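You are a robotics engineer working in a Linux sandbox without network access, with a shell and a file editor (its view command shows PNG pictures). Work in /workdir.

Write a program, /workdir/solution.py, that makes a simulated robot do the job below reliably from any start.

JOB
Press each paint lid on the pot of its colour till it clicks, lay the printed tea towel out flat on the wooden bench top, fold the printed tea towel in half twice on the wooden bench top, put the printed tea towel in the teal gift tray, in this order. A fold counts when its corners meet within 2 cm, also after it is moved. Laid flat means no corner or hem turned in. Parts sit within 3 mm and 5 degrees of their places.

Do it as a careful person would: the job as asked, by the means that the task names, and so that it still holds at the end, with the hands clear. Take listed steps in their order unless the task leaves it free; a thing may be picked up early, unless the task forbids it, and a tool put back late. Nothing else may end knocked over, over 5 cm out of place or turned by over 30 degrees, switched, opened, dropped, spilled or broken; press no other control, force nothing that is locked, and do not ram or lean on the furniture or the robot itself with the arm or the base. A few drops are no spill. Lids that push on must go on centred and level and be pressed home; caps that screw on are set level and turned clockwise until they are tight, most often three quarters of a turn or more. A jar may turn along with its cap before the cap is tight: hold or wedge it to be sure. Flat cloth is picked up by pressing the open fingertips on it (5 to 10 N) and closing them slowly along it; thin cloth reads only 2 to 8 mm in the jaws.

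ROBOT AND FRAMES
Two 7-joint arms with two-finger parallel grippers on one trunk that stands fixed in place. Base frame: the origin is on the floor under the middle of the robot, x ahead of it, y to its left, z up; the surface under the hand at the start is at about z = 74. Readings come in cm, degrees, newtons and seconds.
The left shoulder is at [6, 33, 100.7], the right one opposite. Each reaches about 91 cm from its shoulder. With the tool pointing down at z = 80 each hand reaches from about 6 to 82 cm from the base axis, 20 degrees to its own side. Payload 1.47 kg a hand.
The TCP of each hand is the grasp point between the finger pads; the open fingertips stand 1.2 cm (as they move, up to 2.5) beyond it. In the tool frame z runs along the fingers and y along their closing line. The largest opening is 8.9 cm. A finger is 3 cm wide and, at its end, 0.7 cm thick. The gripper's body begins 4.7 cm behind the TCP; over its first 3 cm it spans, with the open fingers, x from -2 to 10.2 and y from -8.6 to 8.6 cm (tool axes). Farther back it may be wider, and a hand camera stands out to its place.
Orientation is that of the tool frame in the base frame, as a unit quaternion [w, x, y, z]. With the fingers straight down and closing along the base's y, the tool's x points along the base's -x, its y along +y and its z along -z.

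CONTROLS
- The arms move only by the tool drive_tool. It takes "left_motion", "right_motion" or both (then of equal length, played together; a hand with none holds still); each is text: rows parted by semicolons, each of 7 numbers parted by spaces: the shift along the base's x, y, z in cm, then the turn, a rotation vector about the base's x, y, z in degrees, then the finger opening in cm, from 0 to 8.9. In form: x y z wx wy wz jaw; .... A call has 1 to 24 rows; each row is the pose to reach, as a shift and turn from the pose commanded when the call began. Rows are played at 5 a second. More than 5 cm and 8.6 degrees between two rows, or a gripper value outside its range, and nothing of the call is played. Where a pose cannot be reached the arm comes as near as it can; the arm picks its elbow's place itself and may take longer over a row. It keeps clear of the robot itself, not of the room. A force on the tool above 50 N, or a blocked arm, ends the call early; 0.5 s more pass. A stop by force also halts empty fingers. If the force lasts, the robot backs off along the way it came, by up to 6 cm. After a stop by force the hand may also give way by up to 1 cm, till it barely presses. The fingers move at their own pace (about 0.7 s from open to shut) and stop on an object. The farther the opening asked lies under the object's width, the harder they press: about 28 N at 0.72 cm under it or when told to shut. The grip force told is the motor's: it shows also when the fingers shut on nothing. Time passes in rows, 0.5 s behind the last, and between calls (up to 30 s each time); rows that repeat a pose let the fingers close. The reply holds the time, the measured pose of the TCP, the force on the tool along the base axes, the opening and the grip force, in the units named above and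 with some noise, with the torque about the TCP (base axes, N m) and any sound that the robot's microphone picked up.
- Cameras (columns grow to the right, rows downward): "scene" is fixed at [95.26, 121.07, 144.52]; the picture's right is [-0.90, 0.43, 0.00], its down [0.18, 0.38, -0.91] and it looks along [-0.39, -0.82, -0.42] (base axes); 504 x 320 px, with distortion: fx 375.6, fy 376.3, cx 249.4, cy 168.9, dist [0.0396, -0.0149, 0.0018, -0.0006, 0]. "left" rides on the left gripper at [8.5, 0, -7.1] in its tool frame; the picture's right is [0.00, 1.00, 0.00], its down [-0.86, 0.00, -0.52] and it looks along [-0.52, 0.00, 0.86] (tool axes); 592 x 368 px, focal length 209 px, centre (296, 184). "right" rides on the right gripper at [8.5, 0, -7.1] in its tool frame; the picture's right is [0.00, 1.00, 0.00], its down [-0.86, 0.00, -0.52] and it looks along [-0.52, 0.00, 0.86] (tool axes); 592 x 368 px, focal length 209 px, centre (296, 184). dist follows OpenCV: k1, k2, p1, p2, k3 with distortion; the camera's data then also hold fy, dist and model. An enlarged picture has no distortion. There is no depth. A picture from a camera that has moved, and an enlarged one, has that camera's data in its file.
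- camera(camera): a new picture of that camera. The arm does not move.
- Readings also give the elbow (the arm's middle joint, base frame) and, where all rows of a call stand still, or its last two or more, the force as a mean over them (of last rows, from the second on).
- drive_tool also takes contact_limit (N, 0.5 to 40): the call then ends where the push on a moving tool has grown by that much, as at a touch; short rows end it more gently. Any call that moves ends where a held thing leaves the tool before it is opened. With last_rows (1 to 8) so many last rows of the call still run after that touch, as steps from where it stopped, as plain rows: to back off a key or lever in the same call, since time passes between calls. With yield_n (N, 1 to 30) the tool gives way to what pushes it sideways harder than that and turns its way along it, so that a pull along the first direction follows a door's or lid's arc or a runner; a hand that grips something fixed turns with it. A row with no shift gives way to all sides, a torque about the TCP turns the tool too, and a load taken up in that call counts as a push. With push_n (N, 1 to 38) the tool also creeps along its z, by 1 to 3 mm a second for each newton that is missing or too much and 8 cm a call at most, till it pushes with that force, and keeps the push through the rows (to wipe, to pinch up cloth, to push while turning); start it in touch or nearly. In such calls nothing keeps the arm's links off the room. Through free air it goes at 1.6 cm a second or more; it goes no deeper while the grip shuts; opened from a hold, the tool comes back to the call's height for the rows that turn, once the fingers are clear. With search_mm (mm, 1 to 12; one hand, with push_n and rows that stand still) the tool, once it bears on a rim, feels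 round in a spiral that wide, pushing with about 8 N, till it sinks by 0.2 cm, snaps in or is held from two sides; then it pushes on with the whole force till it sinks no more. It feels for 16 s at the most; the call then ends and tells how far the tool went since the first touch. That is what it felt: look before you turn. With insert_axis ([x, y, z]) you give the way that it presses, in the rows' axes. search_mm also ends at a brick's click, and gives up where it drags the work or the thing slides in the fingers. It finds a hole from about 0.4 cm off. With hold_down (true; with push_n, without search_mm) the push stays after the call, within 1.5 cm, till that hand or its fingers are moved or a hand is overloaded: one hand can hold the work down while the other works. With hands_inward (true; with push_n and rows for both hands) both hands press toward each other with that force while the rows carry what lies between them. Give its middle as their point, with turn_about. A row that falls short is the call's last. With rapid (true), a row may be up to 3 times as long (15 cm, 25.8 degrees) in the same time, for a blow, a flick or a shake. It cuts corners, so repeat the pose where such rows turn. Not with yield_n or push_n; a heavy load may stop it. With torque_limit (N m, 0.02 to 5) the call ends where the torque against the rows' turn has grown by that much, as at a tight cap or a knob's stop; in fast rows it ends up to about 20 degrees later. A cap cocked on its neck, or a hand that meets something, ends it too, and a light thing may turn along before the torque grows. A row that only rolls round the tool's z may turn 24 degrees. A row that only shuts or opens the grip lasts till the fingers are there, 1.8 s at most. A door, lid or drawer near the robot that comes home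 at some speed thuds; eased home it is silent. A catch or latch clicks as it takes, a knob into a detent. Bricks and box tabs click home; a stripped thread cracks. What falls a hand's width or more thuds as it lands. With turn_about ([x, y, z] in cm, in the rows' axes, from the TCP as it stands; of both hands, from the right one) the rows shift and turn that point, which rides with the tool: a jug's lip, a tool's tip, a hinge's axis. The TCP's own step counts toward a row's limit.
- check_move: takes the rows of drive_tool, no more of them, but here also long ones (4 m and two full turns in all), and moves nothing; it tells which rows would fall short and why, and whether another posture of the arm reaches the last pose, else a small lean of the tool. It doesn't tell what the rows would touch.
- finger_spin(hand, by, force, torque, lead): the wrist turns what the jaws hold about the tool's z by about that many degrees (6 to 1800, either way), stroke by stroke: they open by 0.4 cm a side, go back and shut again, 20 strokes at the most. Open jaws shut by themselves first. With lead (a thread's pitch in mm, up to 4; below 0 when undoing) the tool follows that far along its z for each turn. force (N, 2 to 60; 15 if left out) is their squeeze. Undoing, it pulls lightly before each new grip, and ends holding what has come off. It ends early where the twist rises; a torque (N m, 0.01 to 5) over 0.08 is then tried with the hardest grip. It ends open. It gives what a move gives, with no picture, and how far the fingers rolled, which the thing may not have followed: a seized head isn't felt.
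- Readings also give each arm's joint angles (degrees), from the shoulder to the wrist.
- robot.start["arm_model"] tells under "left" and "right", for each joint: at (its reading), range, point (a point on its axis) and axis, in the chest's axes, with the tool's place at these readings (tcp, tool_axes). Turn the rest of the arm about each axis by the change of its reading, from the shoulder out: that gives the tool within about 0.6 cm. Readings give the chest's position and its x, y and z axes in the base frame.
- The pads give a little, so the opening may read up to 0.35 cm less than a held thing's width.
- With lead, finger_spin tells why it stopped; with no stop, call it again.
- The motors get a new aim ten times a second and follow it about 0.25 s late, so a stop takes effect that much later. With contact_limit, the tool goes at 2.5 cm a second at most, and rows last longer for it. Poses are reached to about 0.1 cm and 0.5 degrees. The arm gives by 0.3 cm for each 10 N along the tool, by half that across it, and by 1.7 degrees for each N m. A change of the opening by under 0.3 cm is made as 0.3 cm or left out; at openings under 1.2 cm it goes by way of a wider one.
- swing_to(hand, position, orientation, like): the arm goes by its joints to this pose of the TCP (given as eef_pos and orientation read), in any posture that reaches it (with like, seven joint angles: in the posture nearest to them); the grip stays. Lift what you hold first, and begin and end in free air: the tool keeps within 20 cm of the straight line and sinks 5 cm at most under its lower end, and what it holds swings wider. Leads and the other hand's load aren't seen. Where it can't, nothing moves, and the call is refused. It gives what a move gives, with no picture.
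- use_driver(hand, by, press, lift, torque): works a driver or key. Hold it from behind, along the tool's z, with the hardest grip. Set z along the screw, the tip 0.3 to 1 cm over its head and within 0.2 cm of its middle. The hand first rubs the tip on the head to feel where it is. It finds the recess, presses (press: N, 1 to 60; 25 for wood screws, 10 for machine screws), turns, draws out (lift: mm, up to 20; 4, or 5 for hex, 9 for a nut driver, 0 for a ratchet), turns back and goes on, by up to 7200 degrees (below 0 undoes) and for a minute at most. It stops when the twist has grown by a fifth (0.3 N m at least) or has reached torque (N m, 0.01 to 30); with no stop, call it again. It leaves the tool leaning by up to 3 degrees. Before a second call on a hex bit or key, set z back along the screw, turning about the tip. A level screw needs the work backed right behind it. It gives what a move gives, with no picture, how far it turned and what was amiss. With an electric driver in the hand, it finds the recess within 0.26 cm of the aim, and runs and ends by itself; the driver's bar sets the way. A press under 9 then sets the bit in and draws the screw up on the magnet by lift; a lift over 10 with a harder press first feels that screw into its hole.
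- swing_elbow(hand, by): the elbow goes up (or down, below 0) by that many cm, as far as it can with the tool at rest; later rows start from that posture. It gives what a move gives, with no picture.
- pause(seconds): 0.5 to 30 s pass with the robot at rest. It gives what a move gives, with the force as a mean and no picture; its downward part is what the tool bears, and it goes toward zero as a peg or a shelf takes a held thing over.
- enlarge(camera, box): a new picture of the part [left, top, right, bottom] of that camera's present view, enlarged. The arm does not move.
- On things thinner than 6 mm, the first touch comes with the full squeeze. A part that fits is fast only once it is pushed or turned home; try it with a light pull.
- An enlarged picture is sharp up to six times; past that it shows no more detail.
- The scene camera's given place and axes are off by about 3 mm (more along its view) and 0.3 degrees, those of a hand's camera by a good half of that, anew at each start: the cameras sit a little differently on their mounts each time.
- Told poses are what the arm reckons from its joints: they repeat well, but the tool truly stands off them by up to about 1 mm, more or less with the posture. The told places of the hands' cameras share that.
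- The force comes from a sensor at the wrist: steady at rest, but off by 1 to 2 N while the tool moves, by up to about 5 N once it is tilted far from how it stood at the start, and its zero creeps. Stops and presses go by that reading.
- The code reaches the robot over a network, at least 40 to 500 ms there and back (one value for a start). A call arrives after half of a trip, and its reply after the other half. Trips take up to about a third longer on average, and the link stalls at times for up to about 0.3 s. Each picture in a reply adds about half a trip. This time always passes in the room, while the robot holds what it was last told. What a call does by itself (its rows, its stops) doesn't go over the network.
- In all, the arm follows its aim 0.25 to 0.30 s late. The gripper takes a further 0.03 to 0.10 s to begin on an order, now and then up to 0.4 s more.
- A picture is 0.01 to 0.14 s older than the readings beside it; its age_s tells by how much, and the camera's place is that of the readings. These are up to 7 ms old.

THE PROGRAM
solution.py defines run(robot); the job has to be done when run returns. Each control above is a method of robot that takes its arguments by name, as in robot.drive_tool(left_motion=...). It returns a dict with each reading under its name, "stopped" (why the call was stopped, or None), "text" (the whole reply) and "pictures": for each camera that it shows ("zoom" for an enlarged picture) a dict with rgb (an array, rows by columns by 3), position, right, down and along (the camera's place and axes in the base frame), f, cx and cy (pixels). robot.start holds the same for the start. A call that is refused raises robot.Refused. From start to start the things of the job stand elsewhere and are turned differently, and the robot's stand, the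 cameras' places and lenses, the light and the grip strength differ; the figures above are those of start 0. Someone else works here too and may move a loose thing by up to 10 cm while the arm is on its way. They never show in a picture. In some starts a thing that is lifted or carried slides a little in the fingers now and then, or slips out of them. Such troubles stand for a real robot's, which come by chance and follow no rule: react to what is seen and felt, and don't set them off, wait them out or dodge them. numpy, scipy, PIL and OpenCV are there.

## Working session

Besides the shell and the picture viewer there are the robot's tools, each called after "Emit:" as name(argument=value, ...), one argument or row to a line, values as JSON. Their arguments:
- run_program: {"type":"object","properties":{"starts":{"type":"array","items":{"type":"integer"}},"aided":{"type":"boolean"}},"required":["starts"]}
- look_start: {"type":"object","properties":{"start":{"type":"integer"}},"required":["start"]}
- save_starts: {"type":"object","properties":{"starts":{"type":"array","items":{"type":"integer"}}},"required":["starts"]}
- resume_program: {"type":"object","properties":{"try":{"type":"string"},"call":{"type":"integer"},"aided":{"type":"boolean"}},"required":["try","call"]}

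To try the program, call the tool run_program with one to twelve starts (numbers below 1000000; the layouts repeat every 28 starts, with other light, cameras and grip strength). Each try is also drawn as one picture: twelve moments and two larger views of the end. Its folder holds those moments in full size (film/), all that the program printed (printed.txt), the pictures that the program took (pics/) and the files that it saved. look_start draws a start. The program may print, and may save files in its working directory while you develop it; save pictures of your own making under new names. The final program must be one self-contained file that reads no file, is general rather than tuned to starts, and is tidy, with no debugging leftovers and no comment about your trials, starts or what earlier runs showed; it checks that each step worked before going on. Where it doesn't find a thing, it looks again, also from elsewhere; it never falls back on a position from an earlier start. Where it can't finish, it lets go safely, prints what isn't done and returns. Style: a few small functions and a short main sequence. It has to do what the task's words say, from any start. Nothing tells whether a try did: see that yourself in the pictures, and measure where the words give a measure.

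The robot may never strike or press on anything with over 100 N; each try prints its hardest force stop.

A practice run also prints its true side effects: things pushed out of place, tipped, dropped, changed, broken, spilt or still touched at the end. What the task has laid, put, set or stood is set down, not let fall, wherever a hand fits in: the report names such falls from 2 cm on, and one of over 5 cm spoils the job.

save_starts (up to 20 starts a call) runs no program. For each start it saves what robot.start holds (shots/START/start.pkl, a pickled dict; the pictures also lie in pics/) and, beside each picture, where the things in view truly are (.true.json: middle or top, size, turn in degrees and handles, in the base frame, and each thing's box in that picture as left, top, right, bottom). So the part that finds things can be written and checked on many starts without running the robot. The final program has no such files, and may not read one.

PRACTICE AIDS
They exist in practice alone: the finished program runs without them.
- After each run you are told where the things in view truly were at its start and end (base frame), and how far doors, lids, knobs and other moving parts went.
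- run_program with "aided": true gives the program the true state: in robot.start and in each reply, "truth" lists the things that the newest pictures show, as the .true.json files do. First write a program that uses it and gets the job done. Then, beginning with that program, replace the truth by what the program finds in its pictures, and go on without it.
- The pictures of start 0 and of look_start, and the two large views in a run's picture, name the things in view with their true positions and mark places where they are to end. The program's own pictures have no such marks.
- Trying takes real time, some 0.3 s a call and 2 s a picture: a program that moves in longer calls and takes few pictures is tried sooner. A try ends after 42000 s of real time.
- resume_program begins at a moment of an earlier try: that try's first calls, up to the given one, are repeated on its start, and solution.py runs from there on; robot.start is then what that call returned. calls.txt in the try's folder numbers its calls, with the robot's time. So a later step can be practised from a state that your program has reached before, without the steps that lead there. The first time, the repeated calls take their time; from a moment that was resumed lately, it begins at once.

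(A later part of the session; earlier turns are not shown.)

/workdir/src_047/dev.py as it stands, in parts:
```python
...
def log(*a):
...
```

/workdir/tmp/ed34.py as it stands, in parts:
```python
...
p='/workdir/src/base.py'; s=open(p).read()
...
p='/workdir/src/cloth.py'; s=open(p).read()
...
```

View /workdir/tmp/a.png

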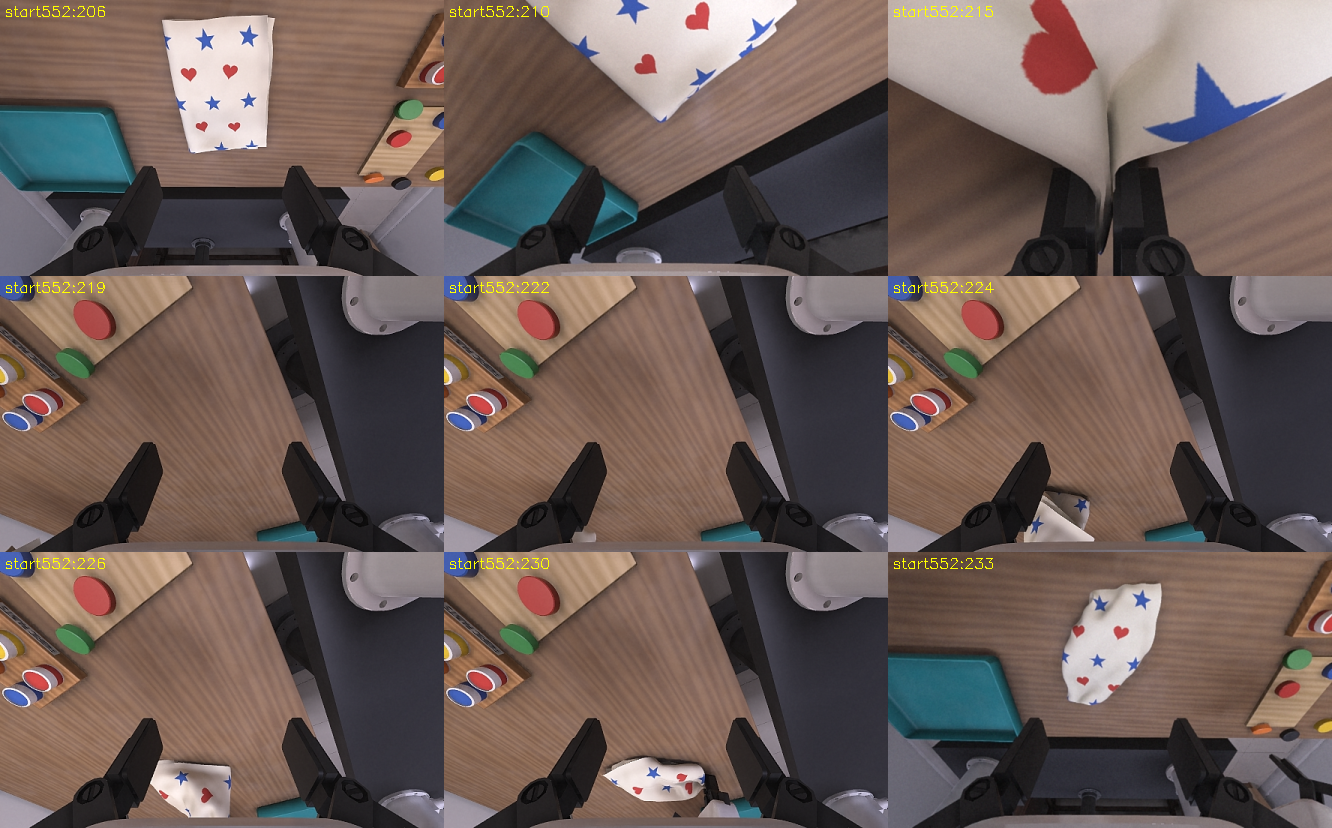

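```bash
cd /workdir
ls runs | cut -c1-3 | sort | uniq -c | tr '\n' ' '; cat > tmp/d9.py <<'E'
import re,glob,numpy as np,sys
def tw(l): return np.array([list(map(float,t.split())) for t in re.findall(r'\(([-\d. ]+)\)',l.split('TW')[1].split('xy')[0])])
for d in sorted(glob.glob('/workdir/runs/03[04]_start*')+glob.glob('/workdir/runs/047_start*')):
    L=open(d+'/log.txt').read().split('\n'); o=None; e=None
    for i,l in enumerate(L):
        if l.startswith('VIEW_flat') and l.split()[2]=='True':
            c=tw(l); m=c.mean(0); o=[int(np.argmax((c-m)[:,:2]@v)) for v in ((1,-1),(-1,-1),(-1,1),(1,1))]
        if l.startswith('ENDS'): e=l if l.startswith('ENDS 4') else None; sh=None; rows=[]
        if e and ' r n=' in l and l.startswith('#'): rows.append(l)
        if l.startswith('SHUT'): sh=l
        if l.startswith('LOAD'): ld=l
        if l.startswith('PRESS') and e: pr=rows[-1]
        if l.startswith('HELD') and e and o:
            c=tw(l)[o]; c0=tw(e)[o]
            m=re.search(r' r n=\d+ (\[.*?\]) F(\[.*?\]) w([\d.]+)',pr); p=np.array(eval(m.group(1))); F=eval(m.group(2)); w=float(m.group(3))
            u=np.array([np.cos(np.radians(p[3]+90)),np.sin(np.radians(p[3]+90))]); u*=-np.sign(u[1]); a=np.array([-u[1],u[0]])
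            pin=p[:2]-u*w/2
            s=tw(sh)[o] if sh else c0*0
            print(d[-12:].replace('start',''),e.split()[2][:3],'held',''.join('1' if z>4 else '-' for z in c[:,2]),'out',((c0[:,:2]-pin)@u).round(1),'al',((c0[:,:2]-pin)@a).round(1),'z',c0[:,2],'F%.0f tilt %.1f z%.2f'%(F[2],p[5],p[2]-74),'L1 shut',((s[0,:2]-c0[0,:2])@u).round(1),s[0,2],l.split()[3],ld.split(']')[1] if '047' in d else '')
E
python tmp/d9.py 2>&1 | sed 's/  */ /g' | cut -c1-200
```

```text
      1 003       3 004      12 005      12 006      12 007       7 008       4 009      12 010       6 011      12 012      12 013       1 014       1 015       1 016       1 017       1 018       1 019       1 020      12 021      12 022       1 023       1 024      12 025       1 026       1 027       1 028      12 029      12 030       4 031       3 032       2 033      12 034       3 035       1 036      12 037      12 038      12 039      12 040      12 041      12 042       1 043       1 044       1 045       1 046      12 047       1 048       1 049 030_225 0 held 1111 out [3.1 2.8 3.3 1.5] al [1.2 0.7 0.6 0.1] z [0.1 0.3 1.2 1. ] F6 tilt 4.9 z0.16 L1 shut -21.5 0.0 0.44 
030_228 0 held -111 out [2.8 2.6 2.5 1.2] al [ 0.7 0.4 -0.7 -0.8] z [0.7 1.4 0.8 0.7] F5 tilt 3.3 z0.07 L1 shut -55.3 0.0 0.32 
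030_244 0 held 1111 out [3.2 3. 2.9 1.9] al [ 1.1 1. 1.2 -0.5] z [0.1 0.9 1.1 0.9] F5 tilt 4.4 z0.03 L1 shut -26.9 0.0 0.36 
030_248 0 held 1111 out [2.8 2.6 2.8 1.9] al [ 1. 1. -1.4 -0.3] z [0.5 0.7 0.7 1.4] F4 tilt 2.8 z-0.04 L1 shut -58.2 0.0 0.31 
030_249 0 held 1111 out [ 1.3 0.9 1.2 -0.4] al [-0.7 -0.6 -0.1 -0.4] z [0.4 0.7 0.9 1. ] F4 tilt 23.2 z0.75 L1 shut -53.4 0.0 0.28 
030_256 0 held -111 out [2.7 2.5 2.4 0.2] al [-0.6 -0.4 -5.5 -1.5] z [0.1 1.3 0.1 1.9] F5 tilt 19.8 z0.83 L1 shut -57.2 0.0 0.5 
030_272 0 held 1111 out [2.6 3.1 3. 1.7] al [ 0.7 1.1 0.2 -0.6] z [0.4 1.5 1.7 1. ] F5 tilt 4.7 z0.10 L1 shut -23.1 0.0 0.38 
030_276 0 held -111 out [0.3 0.4 1.9 0.7] al [-0.2 -0.1 -0.4 -0.6] z [0.1 0.5 0.8 0.9] F5 tilt 18.5 z0.82 L1 shut -57.1 0.0 0.27 
030_276 0.4 held -111 out [0.4 0.5 1.8 0.7] al [-0.5 -0.4 -0.4 -1. ] z [0.1 0.4 1. 1.3] F4 tilt 19.6 z0.80 L1 shut -57.0 0.0 0.32 
030_276 0.8 held --11 out [0.4 0.9 2.5 0.3] al [-0.4 -0.3 -0.3 -1. ] z [0.1 0.4 1. 1.8] F4 tilt 21.1 z0.83 L1 shut -56.2 0.0 0.27 
030_279 0 held -111 out [2. 2.5 3.2 0.3] al [-0.3 -0.2 -0.4 -0.7] z [0.1 0.2 0.7 1. ] F6 tilt 3.1 z0.02 L1 shut -58.7 0.0 0.29 
034_281 0 held -111 out [1.9 1.6 2.3 0.8] al [1.2 1.4 1.1 0.9] z [0.4 0.5 0.4 1. ] F5 tilt 4.9 z0.08 L1 shut -1.1 0.3 0.29 
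034_281 0.4 held -111 out [2.6 2.2 2.6 1.1] al [1. 1.4 1.3 1.3] z [0.3 0.3 0.5 0.8] F6 tilt 4.7 z0.01 L1 shut -1.0 0.2 0.32 
034_281 0.8 held -111 out [3.1 2.5 3.4 1.8] al [-0.6 1. 1.1 1.5] z [0.3 0.6 0.9 1. ] F5 tilt 4.2 z-0.08 L1 shut -1.7 0.1 0.77 
034_284 0 held -111 out [2.2 2.3 2.1 1.4] al [ 1.4 0.9 0.3 -0.9] z [0.6 1.3 1.2 1.1] F5 tilt 5.0 z0.12 L1 shut -0.7 0.1 0.34 
034_284 0.4 held -111 out [2.6 2. 2. 2. ] al [ 1.5 0.4 -0.3 -1. ] z [0.7 2.2 2.4 2.2] F5 tilt 4.7 z0.02 L1 shut -0.8 0.3 0.3 
034_284 0.8 held 1111 out [3. 3.2 3. 2.6] al [ 1.5 1.1 -0.2 -0.8] z [0.6 1.2 1.6 1.5] F5 tilt 4.2 z-0.07 L1 shut -2.6 1.2 0.42 
034_293 0 held -111 out [2.5 2.5 3.5 0.7] al [1.2 1.5 0.3 0.8] z [0.5 0.9 0.3 0.7] F5 tilt 4.9 z0.14 L1 shut -0.9 0.1 0.29 
034_293 0.4 held 1111 out [3. 2.4 3.9 1.4] al [0.6 1.6 0.3 0.7] z [0.2 0.8 0.6 0.7] F5 tilt 4.4 z0.05 L1 shut -2.6 0.3 0.4 
034_300 0 held 11-- out [2.3 2.4 0.7 0.4] al [ 0.9 -0.4 1.3 1.4] z [0.4 0.3 0.4 0.8] F5 tilt 4.9 z0.05 L1 shut -2.1 1.0 0.15 
034_300 0.4 held 11-- out [ 2.4 2.7 -7.6 -8.5] al [ 1.6 0.2 -0.6 -1.2] z [0.8 1. 2.4 1. ] F6 tilt 4.5 z-0.11 L1 shut -2.3 1.0 0.28 
034_305 0 held 1111 out [2.9 2.3 3. 1.5] al [1.3 0.7 0.5 0.6] z [0.6 0.6 1. 0.9] F6 tilt 5.1 z0.10 L1 shut -2.6 0.5 0.41 
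034_307 0 held 1111 out [3.1 3. 2.6 1.6] al [ 0.5 0.5 1.3 -1.6] z [0.4 0.5 0.8 2.2] F5 tilt 4.9 z0.11 L1 shut -2.5 0.1 0.33 
034_312 0 held 111- out [ 2.3 1.8 2.2 -15.7] al [ -0.3 -0.7 1.4 -12.9] z [0.1 0.3 1. 3.1] F5 tilt 4.5 z0.07 L1 shut -2.1 0.3 0.2 
034_315 0 held 111- out [2.9 2.8 1.9 0.1] al [ 1.1 -0. 0.5 1.2] z [0.4 0.6 0.4 1.2] F6 tilt 5.0 z0.07 L1 shut -2.5 1.6 0.41 
047_580 0 held --11 out [1.5 1.7 3.4 1.8] al [ 0.9 1.7 -0.1 -0.2] z [0.1 0.9 0.1 2.2] F8 tilt 4.7 z0.01 L1 shut -1.3 0.1 0.24 [7.7, 5.17, 0.52, -0.38
047_580 0.4 held -111 out [2.5 2.6 3.1 3.2] al [ 1. 1.7 -0.3 0.9] z [0.1 0.5 0.1 1.8] F8 tilt 4.3 z-0.06 L1 shut -0.5 0.3 0.32 [7.5, 2.8, 0.52, -0.44
047_580 0.8 held -111 out [2.4 1.2 3.1 3.7] al [1.8 2.3 0.9 1.7] z [0.1 1.4 0.6 2.2] F8 tilt 4.2 z-0.14 L1 shut -0.7 0.2 0.43 [8.3, 2.88, 0.52, -0.43
047_584 0 held -111 out [3.7 3.3 4. 2.6] al [ 0.3 -0.5 1.1 0.3] z [0.1 0.3 1.1 0.6] F12 tilt 4.3 z0.07 L1 shut -2.4 0.1 0.28 [12.5, 2.04, 0.48, -0.68
047_584 0.4 held 1111 out [4.3 3.4 4.2 3.2] al [-0. -0.7 0.9 0.3] z [0.1 0.3 1.3 0.6] F12 tilt 3.8 z-0.04 L1 shut -3.5 0.2 0.56 [11.8, 3.04, 0.4, -0.66
047_585 0 held -111 out [3. 2.8 3.4 2.5] al [ 0.5 -0.9 0.2 1.2] z [0.1 0.4 0.9 1.4] F7 tilt 4.8 z-0.02 L1 shut -1.7 0.1 0.28 [6.7, 3.79, 0.52, -0.51
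047_585 0.4 held 1111 out [3.1 3.2 3.9 3.6] al [ 0.5 -1.2 -0.2 1. ] z [0.1 0.5 1.1 1.3] F6 tilt 4.2 z-0.07 L1 shut -2.7 0.1 0.28 [6.4, 3.65, 0.52, -0.55
047_587 0 held 1111 out [4.2 3.9 3.9 3. ] al [-0.1 0.2 1.2 -0.1] z [0.2 1.2 1.7 1.2] F12 tilt 4.2 z-0.05 L1 shut -3.6 0.1 0.43 [12.2, 4.16, 0.42, -0.76
047_587 0 held -111 out [3. 2.7 3.4 3.1] al [1.2 1.2 1.3 1.4] z [0.1 0.6 0.8 1.2] F8 tilt 4.7 z0.01 L1 shut -1.6 0.1 0.37 [7.9, 2.97, 0.52, -0.44
047_587 0.4 held -111 out [3.8 3. 3.4 3. ] al [-0.1 0.9 0.7 1.4] z [0.1 0.9 1.6 2.8] F7 tilt 4.7 z-0.06 L1 shut -2.4 0.1 0.43 [7.2, 4.06, 0.52, -0.45
047_587 0.8 held 1111 out [4.3 3.3 4.1 3.4] al [-0.1 0.8 0.7 1.6] z [0.1 0.8 1.6 3.2] F8 tilt 4.0 z-0.16 L1 shut -3.6 0.1 0.84 [7.9, 5.76, 0.52, -0.46
047_589 0 held -111 out [3.2 3. 2.9 2.8] al [ 0.5 -0. 1.1 -0.4] z [0.1 0.9 1.4 1.2] F8 tilt 5.0 z0.20 L1 shut -1.7 0.3 0.31 [7.9, 6.93, 0.52, -0.24
047_589 0.4 held 1111 out [3.1 2.7 3.6 3.7] al [ 0.4 -0.1 1.1 -0.3] z [0.1 0.3 1.4 1.3] F7 tilt 4.6 z0.15 L1 shut -2.6 0.2 0.36 [6.9, 4.47, 0.52, -0.24
047_592 0 held --11 out [3.2 3.1 3.4 2.7] al [0.2 0.8 0.6 0.2] z [0.1 0.2 0.3 2.8] F13 tilt 4.1 z-0.02 L1 shut -2.1 0.1 1.04 [12.6, 2.73, 0.41, -0.73
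047_592 0.4 held --11 out [4.7 5. 4. 3.3] al [-1.9 -1.8 1.3 -0.9] z [0.6 1. 0.2 2.3] F13 tilt 3.4 z-0.13 L1 shut -0.7 0.6 0.31 [12.9, 2.56, 0.39, -0.77
047_595 0 held --1- out [1.4 1.4 3.5 1. ] al [ 0.6 -0. 0.8 1.1] z [0.2 0.3 0.1 0.8] F8 tilt 4.9 z0.02 L1 shut -0.9 0.0 0.29 [7.2, 4.15, 0.52, -0.47
047_595 0.4 held -11- out [ 2.3 2.2 3.5 -7.2] al [ 0.9 0.3 1. -3.8] z [0.3 0.4 0.1 0.5] F8 tilt 4.3 z-0.11 L1 shut -1.3 0.1 0.29 [7.2, 6.84, 0.52, -0.48
047_595 0.8 held 1111 out [2.9 2.9 3.8 3.3] al [0.7 0.3 0.7 0.2] z [0.5 0.7 0.2 1.7] F8 tilt 4.3 z-0.13 L1 shut -2.5 0.6 0.77 [7.2, 1.9, 0.52, -0.43
047_595 0 held -111 out [3.4 3.2 3.7 3.2] al [0.8 0.5 0.9 1. ] z [0.1 0.4 1.3 1.5] F13 tilt 4.5 z-0.05 L1 shut -0.9 0.1 0.33 [12.9, 0.37, 0.49, -0.7
047_595 0.4 held -111 out [3. 3.1 4.1 4. ] al [1. 0.6 1.3 1. ] z [0.1 0.4 1.1 1.5] F13 tilt 4.2 z-0.12 L1 shut -1.4 0.1 0.79 [12.4, 0.84, 0.48, -0.79
047_595 0.8 held -111 out [4.1 3.3 4.2 4.2] al [1.2 0.2 1.4 1.4] z [0.1 0.2 1.5 1.7] F11 tilt 3.6 z-0.20 L1 shut -3.4 0.3 0.64 [10.9, -1.25, 0.45, -0.75
047_601 0 held --11 out [2.8 2.3 4.3 3. ] al [0.6 1.3 0.7 0.9] z [0.1 0.6 0.5 0.8] F11 tilt 4.5 z0.01 L1 shut -1.6 0.1 0.32 [11.0, 2.16, 0.44, -0.7
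047_601 0.4 held --11 out [4.9 4.4 3.5 4. ] al [0.3 0.9 1.5 1.7] z [0.1 0.6 0.8 2.7] F11 tilt 3.6 z-0.06 L1 shut -4.1 0.2 1.16 [10.4, 0.01, 0.43, -0.67
047_601 0.8 held 1111 out [4. 3.7 4.9 4.1] al [-0.3 0.6 0.8 1.6] z [0.1 0.5 0.3 1.6] F11 tilt 3.7 z-0.18 L1 shut -3.4 0.1 1.28 [10.6, -0.15, 0.45, -0.72
047_608 0 held 1111 out [3.3 2.7 3.6 2.4] al [1.1 0.7 0.3 0.6] z [0.5 0.8 0.9 1. ] F8 tilt 4.5 z0.07 L1 shut -2.8 0.6 0.33 [7.5, 3.19, 0.52, -0.38
047_612 0 held --11 out [1.7 1.7 4.2 3. ] al [0.7 1.6 0.1 0.1] z [0.5 1.1 0.3 1.8] F13 tilt 4.4 z-0.01 L1 shut -0.9 0.0 0.27 [12.3, 2.64, 0.46, -0.69
047_612 0.4 held --11 out [2. 1.9 3.7 3.6] al [ 0.3 1.2 -0.8 0.1] z [0.2 0.5 0.1 1.6] F12 tilt 3.8 z-0.10 L1 shut -0.9 0.0 0.27 [12.5, 1.41, 0.45, -0.78
047_612 0.8 held --11 out [2.4 2.1 3.8 3.8] al [ 0.4 1.3 -0.4 0.7] z [0.2 0.3 0.1 1.6] F12 tilt 4.2 z-0.15 L1 shut -1.9 0.2 0.35 [11.6, 0.73, 0.5, -0.67
047_613 0 held --11 out [2.9 2.6 3.3 1.9] al [0.7 0.6 1.4 1. ] z [0.1 0.5 0.9 0.7] F5 tilt 5.0 z0.11 L1 shut -1.5 0.1 0.32 [5.0, 2.22, 0.52, -0.23
047_613 0.4 held 1111 out [3.3 2.9 4.1 2.9] al [0.9 0.3 1. 1. ] z [0.1 1.1 1.7 1.8] F9 tilt 4.3 z-0.02 L1 shut -2.8 0.1 0.53 [8.2, 3.13, 0.52, -0.45
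```

```bash
cd /workdir; grep -n "^LET_FALL\|^PAT_DOWN\|_EDGE = \|^V = " src_034/cloth.py src_034/devcloth.py; sed -n '/^def comb_out/,/^def loose_edge/p;/^def lay_edge/,/^def let_go/p' src_034/cloth.py; python tools/f3.py 034 - "CORNERS 0,CORNERS 1,CORNERS 2,JUDGE,INTRAY" | cut -c1-150; python tools/f3.py 030 - "CORNERS 0,CORNERS 1,CORNERS 2,JUDGE,INTRAY" | cut -c1-150
```

```text
src_034/cloth.py:7:LET_FALL = (1.3, 0, 0), (2, 0, 0), (2.7, 0, 0.1), (3.4, 0, 0.3), (3.4, 0, 0.8), (3.4, 0, 2), (3.4, 0, 3.2)
src_034/cloth.py:8:PAT_DOWN = (1.3, 0, 0), (2.3, 0, 0.5), (3.4, 0, 0.9), (3.4, 0, 0.9), (2.4, 1, 0.8), (1.4, 2, 0.2), (1.4, 2, 0), (1.4, 2, 1), (1.4, 2, 5.5)
src_034/cloth.py:13:SINGLE_EDGE = Edge(90, -1, 1, Grip(270, INSET), Grip(90, INSET))
src_034/cloth.py:14:DOUBLE_EDGE = Edge(0, -1, 2, Grip(270, INSET, 2.2), Grip(270, 2.8, 3.2))
src_034/cloth.py:15:FOURFOLD_EDGE = Edge(180, -1, 4, Grip(90, 1.0, 4.0, 30), Grip(90, INSET, 2.6))
src_034/devcloth.py:3:V = {"beyond1": (-0.35, 0.35), "beyond2": -0.3, "along2": 1.0, "side": -1}
def comb_out(bot, bench, yaws, span):
    """Hangs the towel in front of the bench, draws it up over the edge and lays it down at full length."""
    length, tail = LONG - HEM, vec(max(bench.edge + 4, 27), bench.lane)
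    too_far = norm(tail + (LONG, span / 2) - SHOULDER["left"][:2]) - 80
    tail[1] += np.clip(too_far, 0, 2)
    way = toward(np.clip(1.5 * (too_far - 4), 0, 4.5))
    grip = span, yaws, -right_of(way)
    front, end = tail - way * (tail[0] - bench.edge + 5), tail + way * length
    carry(bot, abreast(front + (15, 2), 30, span - 1, {h: (bot.pose(h)[3] + yaws[h]) / 2 for h in HANDS}), abreast(front, LONG + 2, *grip))
    carry(bot, *(abreast(xy, z, *grip) for xy, z in ((front, LONG - 10), (front + 31 * way, 7), (end - 6 * way, 4))), step=3.8)
    set_down(bot, {h: p - vec(*(2.7 * way), 0, 0, 0, 0) for h, p in abreast(end + 2.7 * way, 0.85, *grip).items()}, way)
    release(bot, dict.fromkeys(HANDS, way), PAT_DOWN)
    log("COMBED", tail, TW())


def loose_edge(bench, scene):
def lay_edge(bot, hold, middle, across, side, height, steps):
    bites = hold.bites_for(middle, across, side)
    set_down(bot, hold.poses(middle, across, side, height), side * right_of(across))
    zoom(bot, HANDS, "down")
    log("DOWN", *[bot.pose(h)[:3] for h in HANDS], TW())
    release(bot, {h: bite.out for h, bite in bites.items()}, steps)
    zoom(bot, HANDS, "loose")
    log("LOOSE", TW())
    if hold.edge.layers > 1:
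        stroke(bot, {h: b._replace(xy=b.xy - 2.8 * b.out) for h, b in bites.items()}, np.arange(1.3, 6, 0.5), -0.12, height - 0.35, 7, (4, 1.5))
    carry(bot, hold.poses(middle, across, side, 5), hold.poses(middle, across, side, 10))
    bot.look("left"); bot.look("right")
    log("LAID", TW())


def turn_over(bot, bench, scene, edge, low, high, arc, level):
    """Lifts the edge toward the opposite one, whose middle is first drawn within these bounds. Returns the hold and the ends of the lower half."""
    ends = scene.ends(scene.axis(toward(edge.way)), -edge.side)
    across, hold = way_of(ends), take_edge(bot, bench, scene, edge)
    ends += ends.mean(0).clip(low, high) - ends.mean(0)
    carry(bot, *(hold.poses(ends.mean(0) - right_of(across) * back, across, side, height) for back, height, side in arc), step=2.8)
    ends = bench.ends_below(ends, 1, level, 8.5)
    log("TAILS", *ends, norm(ends[0] - ends[1]) - hold.length, TW())
    if abs(norm(ends[0] - ends[1]) - hold.length) > 3:
        raise Setback("the lower half is out of shape")
    return hold, ends


def fold_along(bot, bench, scene):
    """Turns the near half over onto the far one."""
    arc = (29, 26, 0), (22, 20.5, 0), (14, 13, 0)
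    hold, ends = turn_over(bot, bench, scene, SINGLE_EDGE, None, (max(bench.edge + 28, 55), bench.tray[1] - 40), arc, 0.4)
    ends += np.outer(V["beyond1"], right_of(way_of(ends)))
    middle, across = ends.mean(0), way_of(ends)
    carry(bot, hold.poses(middle - right_of(across) * 6, across, 1, 7), step=2.8)
    lay_edge(bot, hold, middle, across, 1, 0.95, PAT_DOWN)
    return bench.close_view(middle - X * LONG / 4)


def fold_across(bot, bench, scene):
    """Turns the left half over onto the right one."""
    arc = (25, 13, 0), (16, 12, 0), (10, 9, 0.4), (6, 7, 0.7)
    hold, ends = turn_over(bot, bench, scene, V["double"], (0, min(-12, bench.tray[1] - 35)), None, arc, 1.1)
    across = way_of(ends)
    middle = ends[0] + across * (V["along2"] - hold.length / 2) + right_of(across) * V["beyond2"]
    lay_edge(bot, hold, middle, across, 1, 0.88, LET_FALL)
    return bench.close_view(middle + Y * SHORT / 4)


def put_in_tray(bot, bench, scene):
    """Lifts the folded towel by its open side, so that the corners are held together, and lays it in with its fold first."""
    hold, across, side = take_edge(bot, bench, scene, V["fourfold"]), bench.tray_way, V["side"]
    start, angle, out = hold.ends.mean(0) + 9 * Y, heading(way_of(hold.ends)) % 360, side * right_of(across)
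    way = (0, 0.1, 11), (0.05, 0.25, 17), (0.2, 0.45, 21), (0.5, 0.7, 22), (1, 1, 22)
    carry(bot, *(hold.poses(start + (bench.tray - 9 * out - start) * gone, toward(angle + (90 - angle) * turned), 0, z) for gone, turned, z in way), step=3.5)
    bot.look("scene"); bot.look("left"); bot.look("right"); log("HUNG", TW())
    carry(bot, *(hold.poses(bench.tray - out * back, across, side * flat, z) for back, z, flat in ((9, 15.5, 0), (7, 12.5, 0), (0, 8, 0.4))), step=2)
    lay_edge(bot, hold, bench.tray + 8.3 * out, across, side, 1.3, LET_FALL)


def let_go(bot, bench):
== 281 [] 3809 s
== 284 [] 3930 s
== 287 [] 930 s
== 293 [] 4390 s
== 300 [] 3650 s
== 304 [] 3075 s
    flat2 z( 1.5  0.1  0.5  1.6) T0.27/0.27 T0.23/0.31 SETBACK stopped in row 5 (right hand): the held thing left the tool; the commanded pose is now 
== 305 [] 2893 s
== 307 [] 3426 s
== 309 [] 4140 s
== 312 [] 3110 s
== 315 [] 3403 s
== 321 [] 706 s
== 225 [] 3005 s
== 228 [] 3428 s
== 231 [] 3826 s
    flat2 z( 1.5  1.2  0.7  1.6) T0.24/0.96 SETBACK the edge is out of shape ['finish', 'fold_across', 'turn_over', 'take_edge']
== 237 [] 4101 s
    flat3 z( 1.5  0.1  0.1  1.5) T0.28/0.28 SETBACK a hand fell short ['finish', 'fold_across', 'turn_over', 'take_edge', 'close_on', 'stroke', 'carry
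== 244 [] 4820 s
    flat2 z( 1.3  0.1  0.8  1.6) T0.24/0.29 T0.24/0.29 T0.41/0.36 SETBACK a hand fell short ['finish', 'put_in_tray', 'carry']
== 248 [] 3700 s
    flat2 z( 1.3  0.7  0.4  1.5) T0.25/0.25 T0.25/0.25 T0.39/0.31 SETBACK a hand fell short ['finish', 'put_in_tray', 'carry']
== 249 [] 3590 s
== 251 [] 3579 s
    flat2 z( 1.1  1.1  0.4  1.6) T0.24/0.16 SETBACK a hand fell short ['finish', 'fold_across', 'turn_over', 'take_edge', 'close_on', 'stroke', 'carry
== 256 [] 3335 s
    flat2 z( 0.1  0.5  0.1  1.6) T0.25/0.29 F0.11/0.4 T0.32/0.22 F0.29/0.5 SETBACK the edge is out of shape ['finish', 'put_in_tray', 'take_edge']
== 272 [] 3097 s
== 276 [] 4576 s
== 279 [] 3911 s
    flat2 z( 0.8  1.6  0.1  1.3) T0.24/0.19 T0.24/0.29 T0.45/0.29 SETBACK a hand fell short ['finish', 'put_in_tray', 'carry']
```

```bash
cd /workdir; ls; wc -l src/*.py
```

```text
pics
runs
shots
solution.py
src
src_012
src_013
src_019
src_021
src_022
src_025
src_027
src_028
src_029
src_030
src_034
src_037
src_038
src_039
src_040
src_041
src_042
src_045
src_047
start0
tmp
tools
   210 src/base.py
   597 src/cloth.py
   130 src/clothsee.py
    73 src/dev.py
    44 src/devcloth.py
    98 src/dry.py
    17 src/e1.py
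    57 src/e10.py
   115 src/e11.py
   114 src/e12.py
   119 src/e13.py
   152 src/e14.py
   121 src/e15.py
    10 src/e16.py
    19 src/e17.py
    35 src/e18.py
     9 src/e19.py
    18 src/e2.py
   114 src/e20.py
    12 src/e21.py
    48 src/e22.py
    66 src/e23.py
    77 src/e24.py
    65 src/e25.py
    62 src/e26.py
   132 src/e3.py
   167 src/e4.py
   107 src/e5.py
    22 src/e6.py
    26 src/e7.py
   289 src/e8.py
    96 src/e9.py
    66 src/geom.py
   163 src/lids.py
    92 src/lidsee.py
  3542 total
```

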